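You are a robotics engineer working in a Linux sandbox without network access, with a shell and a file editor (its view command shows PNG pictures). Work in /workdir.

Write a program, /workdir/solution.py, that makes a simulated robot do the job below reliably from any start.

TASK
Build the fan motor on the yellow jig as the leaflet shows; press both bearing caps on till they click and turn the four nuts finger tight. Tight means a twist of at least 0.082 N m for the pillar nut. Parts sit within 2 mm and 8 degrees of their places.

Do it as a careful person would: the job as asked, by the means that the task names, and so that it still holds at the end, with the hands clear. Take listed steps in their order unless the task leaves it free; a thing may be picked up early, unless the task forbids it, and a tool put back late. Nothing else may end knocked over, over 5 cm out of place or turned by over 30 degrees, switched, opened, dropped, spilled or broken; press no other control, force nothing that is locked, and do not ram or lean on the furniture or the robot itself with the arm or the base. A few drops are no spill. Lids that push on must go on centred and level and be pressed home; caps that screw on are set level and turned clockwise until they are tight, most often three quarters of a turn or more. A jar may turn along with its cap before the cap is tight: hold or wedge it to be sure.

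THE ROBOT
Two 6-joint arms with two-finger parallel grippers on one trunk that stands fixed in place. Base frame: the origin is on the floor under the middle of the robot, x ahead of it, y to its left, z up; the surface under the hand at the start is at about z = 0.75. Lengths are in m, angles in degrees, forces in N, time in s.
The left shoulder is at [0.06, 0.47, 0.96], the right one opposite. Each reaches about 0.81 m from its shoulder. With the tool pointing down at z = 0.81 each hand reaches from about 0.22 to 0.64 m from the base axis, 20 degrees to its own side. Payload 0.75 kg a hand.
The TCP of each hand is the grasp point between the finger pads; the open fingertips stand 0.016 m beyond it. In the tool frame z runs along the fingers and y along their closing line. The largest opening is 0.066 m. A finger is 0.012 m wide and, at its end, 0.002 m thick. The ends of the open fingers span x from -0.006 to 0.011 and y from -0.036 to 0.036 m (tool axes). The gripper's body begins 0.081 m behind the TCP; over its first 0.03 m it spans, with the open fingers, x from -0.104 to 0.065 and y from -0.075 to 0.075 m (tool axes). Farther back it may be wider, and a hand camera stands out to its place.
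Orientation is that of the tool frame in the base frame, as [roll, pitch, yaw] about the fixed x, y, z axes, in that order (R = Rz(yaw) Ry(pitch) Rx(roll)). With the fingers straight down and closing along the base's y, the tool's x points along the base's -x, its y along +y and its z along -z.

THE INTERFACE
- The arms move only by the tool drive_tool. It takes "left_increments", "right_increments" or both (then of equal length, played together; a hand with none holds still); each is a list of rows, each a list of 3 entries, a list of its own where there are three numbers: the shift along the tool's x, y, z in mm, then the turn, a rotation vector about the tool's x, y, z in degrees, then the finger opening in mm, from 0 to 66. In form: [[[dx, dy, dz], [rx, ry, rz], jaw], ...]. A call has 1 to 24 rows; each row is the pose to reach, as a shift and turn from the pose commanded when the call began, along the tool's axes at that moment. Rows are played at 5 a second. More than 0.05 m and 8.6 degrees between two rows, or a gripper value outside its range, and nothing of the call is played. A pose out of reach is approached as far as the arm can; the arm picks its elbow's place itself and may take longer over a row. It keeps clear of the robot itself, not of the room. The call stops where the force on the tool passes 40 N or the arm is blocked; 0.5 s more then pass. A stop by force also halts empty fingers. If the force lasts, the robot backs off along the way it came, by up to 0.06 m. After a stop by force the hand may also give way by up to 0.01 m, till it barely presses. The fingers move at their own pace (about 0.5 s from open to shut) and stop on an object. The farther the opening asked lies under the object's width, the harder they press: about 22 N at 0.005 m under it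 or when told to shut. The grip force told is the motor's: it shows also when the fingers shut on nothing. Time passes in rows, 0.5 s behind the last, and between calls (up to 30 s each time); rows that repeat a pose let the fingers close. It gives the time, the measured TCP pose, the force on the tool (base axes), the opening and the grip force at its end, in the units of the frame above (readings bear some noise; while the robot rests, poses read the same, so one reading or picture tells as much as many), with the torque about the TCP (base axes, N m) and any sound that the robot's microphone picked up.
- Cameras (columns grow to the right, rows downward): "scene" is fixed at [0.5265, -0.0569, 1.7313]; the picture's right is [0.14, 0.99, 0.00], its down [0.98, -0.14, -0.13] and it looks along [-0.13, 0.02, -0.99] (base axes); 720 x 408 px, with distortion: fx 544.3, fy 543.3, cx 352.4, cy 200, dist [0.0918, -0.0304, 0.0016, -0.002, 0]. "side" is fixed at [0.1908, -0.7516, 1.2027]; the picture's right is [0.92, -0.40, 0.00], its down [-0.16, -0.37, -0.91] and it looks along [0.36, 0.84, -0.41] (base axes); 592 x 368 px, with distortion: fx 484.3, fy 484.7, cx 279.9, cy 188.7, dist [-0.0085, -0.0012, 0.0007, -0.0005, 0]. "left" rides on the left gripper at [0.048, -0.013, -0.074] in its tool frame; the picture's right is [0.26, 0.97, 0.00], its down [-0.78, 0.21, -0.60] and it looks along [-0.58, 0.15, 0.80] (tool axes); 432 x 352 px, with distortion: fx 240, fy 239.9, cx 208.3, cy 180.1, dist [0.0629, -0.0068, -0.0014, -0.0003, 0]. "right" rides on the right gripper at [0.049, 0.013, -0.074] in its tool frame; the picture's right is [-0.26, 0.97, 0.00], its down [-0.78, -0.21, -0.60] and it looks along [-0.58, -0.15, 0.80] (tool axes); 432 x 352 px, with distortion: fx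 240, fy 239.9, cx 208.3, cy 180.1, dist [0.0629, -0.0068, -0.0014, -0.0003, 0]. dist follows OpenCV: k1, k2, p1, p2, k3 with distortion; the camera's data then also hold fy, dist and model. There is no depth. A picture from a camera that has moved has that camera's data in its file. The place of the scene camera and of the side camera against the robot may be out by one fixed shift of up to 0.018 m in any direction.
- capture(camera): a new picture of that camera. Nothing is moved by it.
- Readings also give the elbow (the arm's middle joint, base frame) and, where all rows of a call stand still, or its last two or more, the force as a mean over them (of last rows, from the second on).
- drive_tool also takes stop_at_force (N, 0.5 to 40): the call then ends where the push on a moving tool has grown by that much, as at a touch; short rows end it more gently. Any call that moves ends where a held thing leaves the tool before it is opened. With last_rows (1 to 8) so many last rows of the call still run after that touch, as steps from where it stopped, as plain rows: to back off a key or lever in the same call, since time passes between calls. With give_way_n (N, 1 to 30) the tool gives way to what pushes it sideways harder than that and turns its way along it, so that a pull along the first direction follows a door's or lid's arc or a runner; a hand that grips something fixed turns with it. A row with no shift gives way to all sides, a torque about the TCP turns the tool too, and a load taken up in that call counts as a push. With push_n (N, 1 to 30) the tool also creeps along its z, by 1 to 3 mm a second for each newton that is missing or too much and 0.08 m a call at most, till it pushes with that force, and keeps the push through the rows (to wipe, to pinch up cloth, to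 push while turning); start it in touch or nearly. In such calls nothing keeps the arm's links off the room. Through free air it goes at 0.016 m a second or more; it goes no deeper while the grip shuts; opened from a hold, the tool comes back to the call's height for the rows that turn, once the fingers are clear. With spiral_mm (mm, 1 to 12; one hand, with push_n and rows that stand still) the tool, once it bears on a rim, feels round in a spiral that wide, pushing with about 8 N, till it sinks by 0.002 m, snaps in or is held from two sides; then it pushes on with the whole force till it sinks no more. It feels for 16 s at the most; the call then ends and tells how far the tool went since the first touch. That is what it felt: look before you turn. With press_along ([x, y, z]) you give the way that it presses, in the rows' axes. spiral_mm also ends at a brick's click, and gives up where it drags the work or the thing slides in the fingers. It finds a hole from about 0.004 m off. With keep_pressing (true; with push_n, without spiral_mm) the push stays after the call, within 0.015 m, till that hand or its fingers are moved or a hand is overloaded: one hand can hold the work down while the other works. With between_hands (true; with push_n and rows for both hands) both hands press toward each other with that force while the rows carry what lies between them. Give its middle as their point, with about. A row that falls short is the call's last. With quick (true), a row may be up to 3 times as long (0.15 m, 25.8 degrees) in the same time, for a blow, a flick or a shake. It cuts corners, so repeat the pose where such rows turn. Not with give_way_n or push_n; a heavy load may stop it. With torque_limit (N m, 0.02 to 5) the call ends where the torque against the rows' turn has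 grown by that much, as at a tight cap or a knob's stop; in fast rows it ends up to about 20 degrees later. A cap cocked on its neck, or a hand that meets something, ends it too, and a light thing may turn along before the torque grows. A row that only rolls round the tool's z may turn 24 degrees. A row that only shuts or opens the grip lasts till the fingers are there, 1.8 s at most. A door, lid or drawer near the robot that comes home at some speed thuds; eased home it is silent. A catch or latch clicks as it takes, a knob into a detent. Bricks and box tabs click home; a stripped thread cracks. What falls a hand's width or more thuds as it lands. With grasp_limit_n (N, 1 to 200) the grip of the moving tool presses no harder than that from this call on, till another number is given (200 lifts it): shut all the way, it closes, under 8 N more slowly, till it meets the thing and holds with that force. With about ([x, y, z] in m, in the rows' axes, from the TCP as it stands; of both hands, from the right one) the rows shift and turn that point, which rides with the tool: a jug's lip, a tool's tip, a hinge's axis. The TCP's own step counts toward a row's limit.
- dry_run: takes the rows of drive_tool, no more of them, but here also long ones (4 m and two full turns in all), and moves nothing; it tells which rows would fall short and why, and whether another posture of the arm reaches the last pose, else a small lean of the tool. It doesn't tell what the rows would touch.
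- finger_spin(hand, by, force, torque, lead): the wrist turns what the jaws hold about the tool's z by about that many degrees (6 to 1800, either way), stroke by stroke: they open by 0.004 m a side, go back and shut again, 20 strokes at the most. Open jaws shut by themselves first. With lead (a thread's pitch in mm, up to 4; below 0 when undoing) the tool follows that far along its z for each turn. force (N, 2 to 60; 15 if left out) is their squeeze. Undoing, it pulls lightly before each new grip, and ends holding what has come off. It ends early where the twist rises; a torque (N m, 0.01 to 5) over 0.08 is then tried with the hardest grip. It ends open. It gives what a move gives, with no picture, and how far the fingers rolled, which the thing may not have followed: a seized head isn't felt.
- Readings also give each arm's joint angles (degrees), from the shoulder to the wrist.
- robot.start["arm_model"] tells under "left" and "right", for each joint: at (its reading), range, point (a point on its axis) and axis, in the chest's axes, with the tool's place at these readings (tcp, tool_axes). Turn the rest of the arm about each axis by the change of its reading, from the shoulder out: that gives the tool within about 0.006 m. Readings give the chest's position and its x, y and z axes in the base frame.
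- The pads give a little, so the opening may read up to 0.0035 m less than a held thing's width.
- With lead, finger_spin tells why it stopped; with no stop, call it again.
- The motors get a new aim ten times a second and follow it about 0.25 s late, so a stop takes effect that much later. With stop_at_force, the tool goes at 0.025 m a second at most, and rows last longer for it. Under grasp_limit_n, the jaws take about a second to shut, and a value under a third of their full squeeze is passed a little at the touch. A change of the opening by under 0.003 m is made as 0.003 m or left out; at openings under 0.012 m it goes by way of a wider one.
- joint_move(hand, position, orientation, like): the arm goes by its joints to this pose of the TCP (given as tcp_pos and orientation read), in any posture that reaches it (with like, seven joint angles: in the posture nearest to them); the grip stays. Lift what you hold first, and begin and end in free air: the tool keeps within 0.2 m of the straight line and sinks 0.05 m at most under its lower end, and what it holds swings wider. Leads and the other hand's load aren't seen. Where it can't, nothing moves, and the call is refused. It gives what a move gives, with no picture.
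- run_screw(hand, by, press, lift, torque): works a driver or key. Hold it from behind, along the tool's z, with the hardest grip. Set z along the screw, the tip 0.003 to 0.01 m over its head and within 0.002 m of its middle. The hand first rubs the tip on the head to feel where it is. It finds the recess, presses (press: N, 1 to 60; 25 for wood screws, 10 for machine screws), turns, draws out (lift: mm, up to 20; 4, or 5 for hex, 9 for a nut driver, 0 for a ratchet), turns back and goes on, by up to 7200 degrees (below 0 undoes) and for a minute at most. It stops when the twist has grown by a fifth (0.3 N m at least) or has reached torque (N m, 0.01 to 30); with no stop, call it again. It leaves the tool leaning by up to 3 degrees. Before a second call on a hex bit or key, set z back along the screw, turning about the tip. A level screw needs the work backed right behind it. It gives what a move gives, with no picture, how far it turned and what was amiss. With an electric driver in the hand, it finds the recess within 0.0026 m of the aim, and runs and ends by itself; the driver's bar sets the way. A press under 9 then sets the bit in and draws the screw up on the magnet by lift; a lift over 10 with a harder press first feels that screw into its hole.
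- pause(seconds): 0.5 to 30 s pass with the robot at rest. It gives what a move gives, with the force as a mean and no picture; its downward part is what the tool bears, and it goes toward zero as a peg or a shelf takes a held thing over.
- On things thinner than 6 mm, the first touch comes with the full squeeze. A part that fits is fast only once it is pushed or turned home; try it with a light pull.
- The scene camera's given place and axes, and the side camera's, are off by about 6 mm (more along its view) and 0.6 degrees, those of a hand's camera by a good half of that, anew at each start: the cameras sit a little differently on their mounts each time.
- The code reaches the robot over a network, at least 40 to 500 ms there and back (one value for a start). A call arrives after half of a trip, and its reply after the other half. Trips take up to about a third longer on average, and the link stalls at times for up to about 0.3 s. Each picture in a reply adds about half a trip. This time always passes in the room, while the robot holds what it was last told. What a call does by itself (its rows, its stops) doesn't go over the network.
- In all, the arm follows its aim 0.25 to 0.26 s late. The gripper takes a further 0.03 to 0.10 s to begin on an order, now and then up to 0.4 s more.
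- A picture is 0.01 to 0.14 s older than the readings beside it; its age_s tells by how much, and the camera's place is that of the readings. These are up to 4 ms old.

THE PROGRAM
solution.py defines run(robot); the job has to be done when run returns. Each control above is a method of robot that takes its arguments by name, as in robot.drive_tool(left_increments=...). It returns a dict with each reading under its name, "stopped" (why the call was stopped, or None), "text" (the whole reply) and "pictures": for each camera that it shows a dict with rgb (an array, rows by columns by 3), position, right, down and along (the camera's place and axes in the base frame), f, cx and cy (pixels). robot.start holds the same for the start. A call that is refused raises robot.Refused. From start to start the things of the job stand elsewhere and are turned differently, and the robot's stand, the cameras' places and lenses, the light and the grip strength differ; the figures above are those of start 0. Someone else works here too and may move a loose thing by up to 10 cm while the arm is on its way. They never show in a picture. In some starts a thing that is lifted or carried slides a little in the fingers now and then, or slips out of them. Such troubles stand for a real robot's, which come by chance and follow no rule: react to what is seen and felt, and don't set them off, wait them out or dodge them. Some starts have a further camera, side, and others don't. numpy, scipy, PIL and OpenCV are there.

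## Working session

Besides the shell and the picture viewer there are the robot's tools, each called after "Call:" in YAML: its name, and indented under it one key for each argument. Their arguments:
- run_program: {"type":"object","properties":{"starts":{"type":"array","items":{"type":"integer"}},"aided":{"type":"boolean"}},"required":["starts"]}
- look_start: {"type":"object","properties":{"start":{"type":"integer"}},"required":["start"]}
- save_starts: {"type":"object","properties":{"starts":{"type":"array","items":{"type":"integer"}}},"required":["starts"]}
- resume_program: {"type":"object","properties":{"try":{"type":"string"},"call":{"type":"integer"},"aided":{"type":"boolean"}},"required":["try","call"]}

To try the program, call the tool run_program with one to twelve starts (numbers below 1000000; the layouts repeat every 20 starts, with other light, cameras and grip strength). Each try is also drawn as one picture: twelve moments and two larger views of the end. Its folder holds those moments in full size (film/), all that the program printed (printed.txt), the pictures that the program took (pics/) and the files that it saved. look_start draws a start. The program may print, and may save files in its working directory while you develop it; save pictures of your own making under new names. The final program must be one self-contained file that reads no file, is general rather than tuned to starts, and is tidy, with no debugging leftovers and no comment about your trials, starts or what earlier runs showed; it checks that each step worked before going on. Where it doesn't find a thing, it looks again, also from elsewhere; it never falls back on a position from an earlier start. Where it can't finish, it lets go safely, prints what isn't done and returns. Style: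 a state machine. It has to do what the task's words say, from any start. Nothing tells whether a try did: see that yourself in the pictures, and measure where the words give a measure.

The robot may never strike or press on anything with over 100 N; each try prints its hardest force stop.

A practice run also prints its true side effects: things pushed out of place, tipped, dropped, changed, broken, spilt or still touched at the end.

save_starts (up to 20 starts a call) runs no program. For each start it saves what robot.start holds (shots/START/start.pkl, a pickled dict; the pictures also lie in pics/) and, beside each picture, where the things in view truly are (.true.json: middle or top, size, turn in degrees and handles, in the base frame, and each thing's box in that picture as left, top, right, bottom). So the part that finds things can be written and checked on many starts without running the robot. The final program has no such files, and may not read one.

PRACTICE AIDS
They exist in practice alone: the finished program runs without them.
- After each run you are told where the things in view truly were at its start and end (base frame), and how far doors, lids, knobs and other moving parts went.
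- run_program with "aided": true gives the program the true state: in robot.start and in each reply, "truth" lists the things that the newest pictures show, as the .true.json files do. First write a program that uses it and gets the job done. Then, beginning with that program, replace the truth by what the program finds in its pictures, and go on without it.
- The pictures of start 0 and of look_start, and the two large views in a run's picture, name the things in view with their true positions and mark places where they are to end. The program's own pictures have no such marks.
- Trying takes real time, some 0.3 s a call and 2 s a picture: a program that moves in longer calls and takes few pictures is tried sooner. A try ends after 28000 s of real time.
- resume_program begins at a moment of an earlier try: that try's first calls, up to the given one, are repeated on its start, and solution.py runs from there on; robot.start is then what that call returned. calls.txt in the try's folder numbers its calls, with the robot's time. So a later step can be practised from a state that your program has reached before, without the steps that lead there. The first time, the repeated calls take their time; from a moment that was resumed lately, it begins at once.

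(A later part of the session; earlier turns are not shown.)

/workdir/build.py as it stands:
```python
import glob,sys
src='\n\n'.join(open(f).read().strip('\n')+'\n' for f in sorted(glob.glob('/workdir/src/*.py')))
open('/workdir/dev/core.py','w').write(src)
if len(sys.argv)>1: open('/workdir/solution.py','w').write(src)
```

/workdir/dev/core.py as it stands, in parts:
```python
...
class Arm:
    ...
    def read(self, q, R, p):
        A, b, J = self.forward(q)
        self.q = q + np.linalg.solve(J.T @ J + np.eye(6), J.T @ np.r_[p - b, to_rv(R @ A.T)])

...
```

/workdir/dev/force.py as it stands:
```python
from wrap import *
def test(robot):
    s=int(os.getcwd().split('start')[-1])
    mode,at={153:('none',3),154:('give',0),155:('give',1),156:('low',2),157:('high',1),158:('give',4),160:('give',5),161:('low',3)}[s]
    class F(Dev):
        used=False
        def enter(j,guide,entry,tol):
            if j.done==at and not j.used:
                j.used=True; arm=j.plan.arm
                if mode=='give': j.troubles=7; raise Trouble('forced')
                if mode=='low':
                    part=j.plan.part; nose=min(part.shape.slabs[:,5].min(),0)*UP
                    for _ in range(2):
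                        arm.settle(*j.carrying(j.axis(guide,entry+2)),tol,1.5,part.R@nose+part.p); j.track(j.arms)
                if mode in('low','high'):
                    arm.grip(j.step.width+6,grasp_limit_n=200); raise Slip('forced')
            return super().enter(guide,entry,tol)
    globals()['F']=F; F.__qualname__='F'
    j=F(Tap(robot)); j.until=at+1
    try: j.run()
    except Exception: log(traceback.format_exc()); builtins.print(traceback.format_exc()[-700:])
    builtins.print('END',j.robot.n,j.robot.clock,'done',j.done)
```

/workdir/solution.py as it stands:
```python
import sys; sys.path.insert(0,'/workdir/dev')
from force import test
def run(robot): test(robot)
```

```bash
cd /workdir; for f in runs/05[0-8]_*/log.txt; do grep -H -B0 "left the tool" $f | grep '!!' | while read l; do n=$(echo "$l" | sed 's/.*!! \([0-9]*\).*/\1/'); d=$(dirname $f); st=$(awk -v n=$n '/^[0-9]+ t=/{ if ($1<n) s=$3" "$4" "$5" "$6 } END{print s}' $f); echo "${d#runs/} $st | $(echo $l | grep -o 'row [0-9]*') | $(grep "^$n " $d/trace.txt | grep -o '\[[^]]*\]' | head -1) $(echo $l | grep -o thud)"; done; done
```

```text
050_start114 PICK 0 rear bell | row 6 | [472.6  78.1 813. ] 
050_start114 PICK 0 rear bell | row 5 | [471.6  76.6 814.3] 
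050_start118 HAND_OVER 4 stator  | row 15 | [355.  -17.3 808.7] 
051_start122 TIGHTEN 15 nut  | row 10 | [543.  -27.4 876.2] 
051_start122 TIGHTEN 15 nut  | row 5 | [543.3 -24.3 873.3] 
051_start122 TIGHTEN 15 nut  | row 3 | [543.6 -24.  872.7] 
051_start122 TIGHTEN 15 nut  | row 3 | [543.7 -24.1 872.3] 
051_start122 TIGHTEN 15 nut  | row 4 | [544.5 -24.4 872.3] 
051_start122 TIGHTEN 15 nut  | row 5 | [542.6 -24.4 872.1] 
051_start122 TIGHTEN 15 nut  | row 7 | [542.3 -25.2 873.2] 
051_start122 TIGHTEN 15 nut  | row 10 | [543.1 -24.6 875.9] 
051_start122 TIGHTEN 15 nut  | row 7 | [542.7 -24.9 872. ] 
051_start122 TIGHTEN 15 nut  | row 5 | [543.3 -24.  871.5] 
051_start122 TIGHTEN 15 nut  | row 8 | [542.6 -25.5 872.3] 
051_start122 TIGHTEN 15 nut  | row 10 | [543.3 -24.6 874.3] 
051_start122 TIGHTEN 15 nut  | row 9 | [542.7 -24.8 872. ] 
051_start122 TIGHTEN 15 nut  | row 10 | [543.5 -23.5 874.2] 
051_start122 TIGHTEN 15 nut  | row 8 | [542.4 -24.4 871.9] 
051_start122 TIGHTEN 15 nut  | row 9 | [542.7 -24.5 872.5] 
051_start122 TIGHTEN 15 nut  | row 7 | [542.4 -23.5 870.6] 
051_start122 TIGHTEN 15 nut  | row 9 | [542.9 -24.4 871.9] 
051_start122 TIGHTEN 15 nut  | row 9 | [542.8 -24.2 871.7] 
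051_start122 TIGHTEN 16 nut  | row 9 | [546.1 -82.9 880.4] 
051_start122 TIGHTEN 16 nut  | row 9 | [546.1 -82.7 879.4] 
051_start122 TIGHTEN 16 nut  | row 3 | [552.3 -81.9 882. ] 
051_start122 TIGHTEN 16 nut  | row 3 | [551.9 -80.7 881.3] 
051_start122 TIGHTEN 16 nut  | row 5 | [549.6 -83.5 880.4] 
051_start122 TIGHTEN 16 nut  | row 8 | [547.  -83.5 877.6] 
051_start122 TIGHTEN 16 nut  | row 10 | [545.5 -81.2 879.5] 
051_start122 TIGHTEN 16 nut  | row 3 | [551.8 -81.3 879.1] 
051_start122 TIGHTEN 16 nut  | row 3 | [552.4 -82.2 879.9] 
051_start122 TIGHTEN 16 nut  | row 3 | [551.9 -81.1 880.8] 
051_start122 TIGHTEN 16 nut  | row 3 | [552.  -81.6 880.6] 
051_start122 TIGHTEN 16 nut  | row 4 | [551.1 -82.2 879.1] 
051_start122 TIGHTEN 16 nut  | row 7 | [547.6 -83.7 879.4] 
051_start122 TIGHTEN 16 nut  | row 5 | [550.3 -81.3 880.1] 
051_start122 TIGHTEN 16 nut  | row 4 | [551.  -81.5 879.4] 
051_start122 TIGHTEN 16 nut  | row 5 | [550.3 -82.7 880. ] 
051_start122 TIGHTEN 16 nut  | row 4 | [551.2 -81.7 878.5] 
051_start122 TIGHTEN 16 nut  | row 8 | [547.8 -83.4 877.6] 
051_start122 TIGHTEN 16 nut  | row 7 | [548.7 -82.2 878.5] 
051_start122 TIGHTEN 16 nut  | row 7 | [548.3 -82.8 876.3] 
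051_start122 TIGHTEN 17 nut  | row 5 | [494.  -31.1 878.6] 
051_start122 TIGHTEN 17 nut  | row 4 | [496.9 -30.1 882.1] 
051_start122 TIGHTEN 17 nut  | row 9 | [494.  -27.8 878.7] 
051_start122 TIGHTEN 17 nut  | row 10 | [494.2 -27.1 880.4] 
051_start122 TIGHTEN 17 nut  | row 5 | [496.  -30.3 882.1] 
051_start122 TIGHTEN 17 nut  | row 5 | [496.6 -30.1 882.3] 
051_start122 TIGHTEN 17 nut  | row 5 | [495.9 -29.7 881. ] 
051_start122 TIGHTEN 17 nut  | row 4 | [496.1 -30.6 882.2] 
051_start122 TIGHTEN 17 nut  | row 9 | [494.6 -28.2 880.7] 
051_start122 TIGHTEN 17 nut  | row 4 | [497.2 -30.9 881.9] 
051_start122 TIGHTEN 17 nut  | row 4 | [497.9 -30.1 880.9] 
051_start122 TIGHTEN 17 nut  | row 7 | [495.  -29.3 878.7] 
051_start122 TIGHTEN 17 nut  | row 4 | [496.6 -30.2 879.3] 
051_start122 TIGHTEN 17 nut  | row 8 | [493.6 -28.4 877.8] 
051_start122 TIGHTEN 17 nut  | row 4 | [496.1 -30.7 879.9] 
051_start122 TIGHTEN 17 nut  | row 9 | [494.5 -28.1 877.6] 
051_start122 TIGHTEN 17 nut  | row 5 | [495.5 -31.  878.4] 
051_start122 TIGHTEN 17 nut  | row 4 | [496.5 -30.8 879.1] 
051_start122 TIGHTEN 17 nut  | row 5 | [494.9 -30.7 876.2] 
051_start122 TIGHTEN 17 nut  | row 4 | [495.8 -31.3 877.9] 
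051_start122 TIGHTEN 18 nut  | row 6 | [506.2 -78.8 876.6] 
051_start122 TIGHTEN 18 nut  | row 12 | [501.5 -76.4 883.7] 
051_start122 TIGHTEN 18 nut  | row 4 | [506.6 -77.5 881.7] 
051_start122 TIGHTEN 18 nut  | row 4 | [506.3 -79.3 881.3] 
051_start122 TIGHTEN 18 nut  | row 9 | [503.1 -78.4 882.5] 
051_start122 TIGHTEN 18 nut  | row 11 | [502.3 -78.2 880.5] 
051_start122 TIGHTEN 18 nut  | row 5 | [506.1 -77.7 880.6] 
051_start122 TIGHTEN 18 nut  | row 8 | [504.6 -78.3 881.3] 
051_start122 TIGHTEN 18 nut  | row 8 | [504.9 -77.6 877.8] 
051_start122 TIGHTEN 18 nut  | row 4 | [507.2 -77.7 877.2] 
051_start122 TIGHTEN 18 nut  | row 5 | [506.8 -77.3 878.1] 
051_start122 TIGHTEN 18 nut  | row 10 | [503.  -78.3 877. ] 
051_start123 TIGHTEN 16 nut  | row 3 | [549.  -94.9 882.1] 
051_start123 TIGHTEN 17 nut  | row 5 | [493.6 -44.6 876. ] 
051_start123 TIGHTEN 17 nut  | row 8 | [492.6 -43.3 878.8] 
051_start123 TIGHTEN 17 nut  | row 1 | [498.5 -44.9 883.8] 
051_start123 TIGHTEN 17 nut  | row 1 | [498.3 -45.6 884.4] 
051_start124 TIGHTEN 17 nut  | row 6 | [492.1 -32.3 881.8] 
051_start124 TIGHTEN 17 nut  | row 3 | [491.5 -34.8 879. ] 
051_start124 TIGHTEN 17 nut  | row 6 | [492.4 -32.1 881.2] 
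051_start124 TIGHTEN 17 nut  | row 4 | [491.6 -33.8 878.2] 
051_start124 TIGHTEN 17 nut  | row 5 | [491.8 -32.5 880.4] 
051_start124 TIGHTEN 17 nut  | row 5 | [491.1 -32.6 879.8] 
051_start124 TIGHTEN 17 nut  | row 5 | [491.5 -32.7 875.8] 
051_start124 TIGHTEN 17 nut  | row 5 | [492.3 -32.4 880.6] 
051_start124 TIGHTEN 17 nut  | row 5 | [491.5 -32.4 880. ] 
051_start124 TIGHTEN 17 nut  | row 1 | [495.4 -34.9 882. ] 
051_start124 TIGHTEN 17 nut  | row 1 | [490.5 -33.2 881.7] 
051_start124 TIGHTEN 17 nut  | row 1 | [492.1 -34.5 881.6] 
051_start124 TIGHTEN 17 nut  | row 1 | [494.6 -34.9 882.1] 
051_start124 TIGHTEN 17 nut  | row 1 | [494.1 -35.8 884.5] 
051_start124 TIGHTEN 18 nut  | row 5 | [494.5 -82.6 868.7] 
051_start125 FIT 8 bush  | row 3 | [523.3 -71.7 878.6] 
051_start125 TIGHTEN 15 nut  | row 4 | [537.6 -29.  872.8] 
051_start125 TIGHTEN 15 nut  | row 8 | [538.4 -31.2 869.2] 
051_start125 TIGHTEN 15 nut  | row 9 | [538.2 -29.6 868.7] 
051_start125 TIGHTEN 16 nut  | row 3 | [552.2 -96.4 887.2] 
051_start126 TIGHTEN 15 nut  | row 3 | [531.5 -34.9 879.1] 
051_start126 TIGHTEN 15 nut  | row 3 | [531.4 -35.5 878.8] 
051_start126 TIGHTEN 15 nut  | row 5 | [532.8 -33.8 879.4] 
051_start126 TIGHTEN 15 nut  | row 4 | [532.5 -34.6 879.5] 
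051_start126 TIGHTEN 15 nut  | row 3 | [532.4 -35.  878.9] 
051_start126 TIGHTEN 15 nut  | row 5 | [534.4 -32.5 880.3] 
051_start126 TIGHTEN 15 nut  | row 9 | [542.1 -27.5 878.9] 
051_start126 TIGHTEN 15 nut  | row 8 | [541.  -27.1 877.4] 
051_start126 TIGHTEN 15 nut  | row 8 | [539.9 -27.3 878.2] 
051_start126 TIGHTEN 15 nut  | row 4 | [532.5 -31.4 878.5] 
051_start126 TIGHTEN 15 nut  | row 4 | [532.5 -32.2 878.5] 
051_start126 TIGHTEN 15 nut  | row 4 | [533.2 -32.3 878. ] 
051_start126 TIGHTEN 15 nut  | row 4 | [532.6 -31.6 877.7] 
051_start126 TIGHTEN 15 nut  | row 5 | [533.6 -30.6 877.9] 
051_start126 TIGHTEN 15 nut  | row 5 | [532.4 -30.6 878.2] 
051_start126 TIGHTEN 15 nut  | row 4 | [533.5 -30.9 878.1] 
051_start126 TIGHTEN 15 nut  | row 3 | [533.3 -31.1 878.1] 
051_start126 TIGHTEN 15 nut  | row 3 | [533.  -30.9 877.2] 
051_start126 TIGHTEN 15 nut  | row 3 | [531.1 -30.7 878.1] 
051_start126 TIGHTEN 15 nut  | row 3 | [532.2 -30.6 879.5] 
051_start126 TIGHTEN 15 nut  | row 3 | [532.2 -29.8 878.3] 
051_start126 TIGHTEN 15 nut  | row 3 | [531.5 -29.8 879.2] 
051_start126 TIGHTEN 15 nut  | row 4 | [533.8 -28.1 878.7] 
051_start126 TIGHTEN 15 nut  | row 5 | [531.7 -24.6 877.6] 
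051_start126 TIGHTEN 15 nut  | row 5 | [532.2 -25.  877.8] 
051_start126 TIGHTEN 15 nut  | row 8 | [538.8 -19.1 874.3] 
051_start126 TIGHTEN 15 nut  | row 7 | [537.8 -18.5 873.8] 
051_start126 TIGHTEN 15 nut  | row 4 | [532.5 -24.9 876. ] 
051_start126 TIGHTEN 16 nut  | row 5 | [550.7 -80.  876. ] 
051_start126 TIGHTEN 16 nut  | row 5 | [549.9 -79.8 873.7] 
051_start126 TIGHTEN 16 nut  | row 4 | [550.7 -79.7 873.8] 
051_start126 TIGHTEN 16 nut  | row 9 | [546.2 -79.7 871.8] 
051_start126 TIGHTEN 16 nut  | row 8 | [547.3 -79.7 872.9] 
051_start126 TIGHTEN 17 nut  | row 4 | [494.6 -36.5 871.6] 
051_start126 TIGHTEN 17 nut  | row 3 | [496.7 -35.2 883.7] 
051_start126 TIGHTEN 17 nut  | row 4 | [495.5 -35.5 879.3] 
051_start126 TIGHTEN 17 nut  | row 7 | [495.  -34.3 881.7] 
051_start126 TIGHTEN 17 nut  | row 4 | [496.3 -35.3 881. ] 
051_start126 TIGHTEN 17 nut  | row 4 | [496.1 -35.2 880. ] 
051_start126 TIGHTEN 17 nut  | row 4 | [495.9 -35.3 878. ] 
051_start126 TIGHTEN 17 nut  | row 4 | [495.7 -35.1 878.2] 
051_start126 TIGHTEN 17 nut  | row 3 | [496.3 -35.4 880.5] 
051_start126 TIGHTEN 17 nut  | row 4 | [495.9 -35.4 878. ] 
051_start126 TIGHTEN 17 nut  | row 3 | [496.6 -35.2 880.5] 
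051_start126 TIGHTEN 17 nut  | row 3 | [496.6 -35.3 880.4] 
051_start126 TIGHTEN 17 nut  | row 4 | [496.  -35.  876.5] 
051_start126 TIGHTEN 17 nut  | row 3 | [496.5 -35.2 880.9] 
051_start126 TIGHTEN 17 nut  | row 3 | [496.  -35.5 877.6] 
051_start126 TIGHTEN 17 nut  | row 3 | [496.1 -35.3 880.2] 
051_start126 TIGHTEN 17 nut  | row 3 | [495.9 -35.6 878.8] 
051_start126 TIGHTEN 17 nut  | row 3 | [496.3 -35.1 880.3] 
051_start126 TIGHTEN 17 nut  | row 3 | [496.  -35.2 879.2] 
051_start126 TIGHTEN 17 nut  | row 6 | [496.1 -34.  880.9] 
051_start126 TIGHTEN 17 nut  | row 3 | [496.7 -35.  877.3] 
051_start126 TIGHTEN 17 nut  | row 3 | [496.6 -34.7 874.6] 
051_start126 TIGHTEN 17 nut  | row 6 | [495.9 -33.6 876.9] 
051_start126 TIGHTEN 17 nut  | row 1 | [498.  -33.9 882.2] 
051_start126 TIGHTEN 18 nut  | row 5 | [505.7 -83.5 873. ] 
051_start127 TIGHTEN 15 nut  | row 5 | [539.2 -27.  866.9] 
051_start127 TIGHTEN 17 nut  | row 5 | [498.8 -44.5 874.9] 
051_start127 TIGHTEN 17 nut  | row 8 | [499.4 -43.6 879.8] 
051_start127 TIGHTEN 17 nut  | row 7 | [499.2 -43.8 875. ] 
051_start127 TIGHTEN 17 nut  | row 3 | [500.  -45.2 877.9] 
051_start127 TIGHTEN 17 nut  | row 2 | [500.2 -46.6 878.8] 
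051_start127 TIGHTEN 18 nut  | row 6 | [498.8 -88.8 872.3] 
051_start128 FIT 0 rear bell | row 5 | [369.4  -0.  861.4] 
051_start128 TIGHTEN 15 nut  | row 9 | [537.1 -37.2 877.6] 
051_start128 TIGHTEN 15 nut  | row 9 | [536.4 -39.3 879.9] 
051_start128 TIGHTEN 15 nut  | row 6 | [531.5 -44.  884.9] 
051_start128 TIGHTEN 16 nut  | row 4 | [539.8 -88.4 867.1] 
051_start128 TIGHTEN 16 nut  | row 4 | [540.5 -89.5 869.2] 
051_start128 TIGHTEN 16 nut  | row 8 | [535.3 -85.5 868.8] 
051_start128 TIGHTEN 16 nut  | row 3 | [542.3 -88.5 868.4] 
051_start128 TIGHTEN 16 nut  |  | [542.2 -89.1 868.3] 
051_start128 TIGHTEN 16 nut  | row 7 | [536.7 -86.5 870.6] 
051_start128 TIGHTEN 16 nut  | row 4 | [540.4 -87.  865.1] 
051_start128 TIGHTEN 16 nut  | row 5 | [541.8 -88.2 864.7] 
051_start128 TIGHTEN 17 nut  | row 5 | [496.3 -38.2 869.2] 
051_start128 TIGHTEN 17 nut  | row 1 | [498.6 -34.5 879.4] 
051_start128 TIGHTEN 18 nut  | row 5 | [498.7 -86.1 868.3] 
051_start129 TIGHTEN 15 nut  | row 7 | [534.7 -36.1 862.2] 
051_start130 TIGHTEN 16 nut  | row 5 | [541.1 -89.7 870.7] 
051_start130 TIGHTEN 16 nut  | row 8 | [538.4 -85.8 876.5] 
051_start130 TIGHTEN 16 nut  | row 4 | [541.7 -91.  871.3] 
051_start130 TIGHTEN 17 nut  | row 4 | [496.  -41.6 872.7] 
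051_start130 TIGHTEN 17 nut  | row 5 | [496.9 -40.8 877.9] 
051_start130 TIGHTEN 17 nut  | row 5 | [497.2 -40.7 878.2] 
051_start131 TIGHTEN 15 nut  | row 9 | [539.5 -30.2 871.3] 
051_start131 TIGHTEN 15 nut  | row 8 | [538.7 -29.4 871.2] 
051_start131 TIGHTEN 15 nut  | row 6 | [538.6 -30.5 872.1] 
051_start131 TIGHTEN 15 nut  | row 7 | [538.9 -30.9 869.8] 
051_start131 TIGHTEN 16 nut  | row 6 | [542.9 -91.1 872.5] 
051_start131 TIGHTEN 16 nut  | row 6 | [543.1 -91.  877. ] 
051_start131 TIGHTEN 16 nut  | row 5 | [543.9 -91.  877.7] 
051_start131 TIGHTEN 16 nut  | row 5 | [543.6 -90.3 877.4] 
051_start131 TIGHTEN 16 nut  | row 5 | [543.9 -90.  877.1] 
051_start131 TIGHTEN 16 nut  | row 5 | [543.9 -90.3 877.2] 
051_start131 TIGHTEN 16 nut  | row 7 | [542.5 -89.6 875.7] 
051_start131 TIGHTEN 16 nut  | row 8 | [541.9 -90.1 874.2] 
051_start131 TIGHTEN 16 nut  | row 8 | [542.3 -89.2 872.7] 
051_start131 TIGHTEN 16 nut  | row 10 | [541.4 -90.3 870. ] 
051_start131 TIGHTEN 16 nut  | row 8 | [541.8 -90.3 872.4] 
051_start131 TIGHTEN 16 nut  | row 10 | [541.6 -90.  870.7] 
051_start131 TIGHTEN 16 nut  | row 7 | [542.6 -89.9 873.2] 
051_start131 TIGHTEN 17 nut  | row 4 | [497.9 -45.2 875.4] 
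051_start131 TIGHTEN 17 nut  | row 5 | [497.7 -45.1 876.9] 
051_start131 TIGHTEN 17 nut  | row 7 | [498.7 -44.5 878.1] 
051_start131 TIGHTEN 17 nut  | row 4 | [498.  -45.2 879. ] 
051_start131 TIGHTEN 17 nut  | row 7 | [497.  -45.  875.3] 
051_start131 TIGHTEN 17 nut  | row 6 | [498.4 -44.6 877.9] 
051_start131 TIGHTEN 17 nut  | row 7 | [498.7 -44.8 877.8] 
051_start131 TIGHTEN 17 nut  | row 6 | [498.2 -44.7 877.1] 
051_start131 TIGHTEN 17 nut  | row 6 | [498.5 -44.7 877.4] 
051_start131 TIGHTEN 17 nut  | row 6 | [498.  -44.7 876.8] 
051_start131 TIGHTEN 17 nut  | row 6 | [498.1 -44.6 875.2] 
051_start131 TIGHTEN 17 nut  | row 7 | [498.  -44.9 876.4] 
051_start131 TIGHTEN 17 nut  | row 6 | [496.9 -45.2 873.1] 
051_start131 TIGHTEN 17 nut  | row 9 | [498.1 -44.4 875.6] 
051_start131 TIGHTEN 17 nut  | row 6 | [498.4 -44.7 874.8] 
051_start131 TIGHTEN 17 nut  | row 8 | [497.5 -44.7 875.2] 
051_start131 TIGHTEN 17 nut  | row 5 | [498.1 -44.9 874.7] 
051_start131 TIGHTEN 17 nut  | row 7 | [497.6 -45.1 873.4] 
051_start131 TIGHTEN 18 nut  | row 5 | [499.  -88.4 876.2] 
051_start131 TIGHTEN 18 nut  | row 9 | [497.7 -88.9 876.4] 
051_start131 TIGHTEN 18 nut  | row 8 | [497.8 -88.7 874.9] 
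051_start131 TIGHTEN 18 nut  | row 9 | [497.6 -89.  874.3] 
051_start131 TIGHTEN 18 nut  | row 11 | [497.9 -89.  873.2] 
051_start131 TIGHTEN 18 nut  | row 5 | [499.  -87.  875.9] 
051_start131 TIGHTEN 18 nut  | row 6 | [498.7 -88.6 874.3] 
054_start129 PICK 0 rear bell | row 6 | [475.1  72.4 814.9] 
054_start132 RUN_DOWN 15 nut  | row 6 | [537.3 -28.8 879.5] 
054_start132 RUN_DOWN 17 nut  | row 9 | [491.7 -37.9 876.2] 
054_start133 FIT 2 felt  | row 22 | [515.1 -66.7 804.6] 
054_start140 RUN_DOWN 15 nut  | row 6 | [535.7 -30.9 876.7] 
055_start130  | row 5 | [527.2 -97.9 899.2] 
056_start141 FIT 7 front bell | row 6 | [ 465.5 -177.2  889.8] 
056_start143 FIT 7 front bell | row 7 | [ 467.  -197.1  893.5] 
056_start143 FIT 7 front bell | row 6 | [ 496.2 -155.8  895.1] 
056_start144 FIT 8 bush  | row 3 | [515.3 -56.  878.6] 
056_start145 FIT 8 bush  | row 3 | [524.9 -71.8 879.3] 
057_start153 FIT 2 felt  | row 8 | [454.1 210.9 892. ] thud
057_start161 RUN_DOWN 15 nut  | row 6 | [536.  -32.4 879.4] 
057_start162 PICK 2 felt  | row 6 | [455.4 209.6 812.2] 
057_start162 RUN_DOWN 17 nut  | row 9 | [488.6 -33.3 875.7] 
057_start162 RUN_DOWN 17 nut  | row 9 | [488.  -33.  875.8] 
057_start164 FIT 8 bush  | row 3 | [515.4 -56.4 876.2] 
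058_start153 FIT 0 rear bell | row 6 | [366.8  -3.1 875.2] 
```

```bash
cd /workdir && python3 build.py x && python3 -c "
import ast,re
s=open('solution.py').read(); t=ast.parse(s)
names={n.id for n in ast.walk(t) if isinstance(n,ast.Name) and isinstance(n.ctx,ast.Load)}|{n.attr for n in ast.walk(t) if isinstance(n,ast.Attribute) and isinstance(n.ctx,ast.Load)}
defs=[n.name for n in ast.walk(t) if isinstance(n,(ast.FunctionDef,ast.ClassDef))]+[x.id for n in t.body if isinstance(n,ast.Assign) for tg in n.targets for x in ast.walk(tg) if isinstance(x,ast.Name)]
print('unused',[d for d in defs if d not in names and not d.startswith('__')])
print(len(s.split('\n')),'lines')
"; grep -n -i "open(\|pickle\|trial \|todo\|debug" solution.py | head; cp solution.py dev/solution_v1.py
```

```text
unused ['survey', 'find', 'choose', 'pick', 'hand_over', 'check', 'press', 'thread', 'run_down', 'tighten', 'next', 'recover', 'give_up', 'finish']
2095 lines
```

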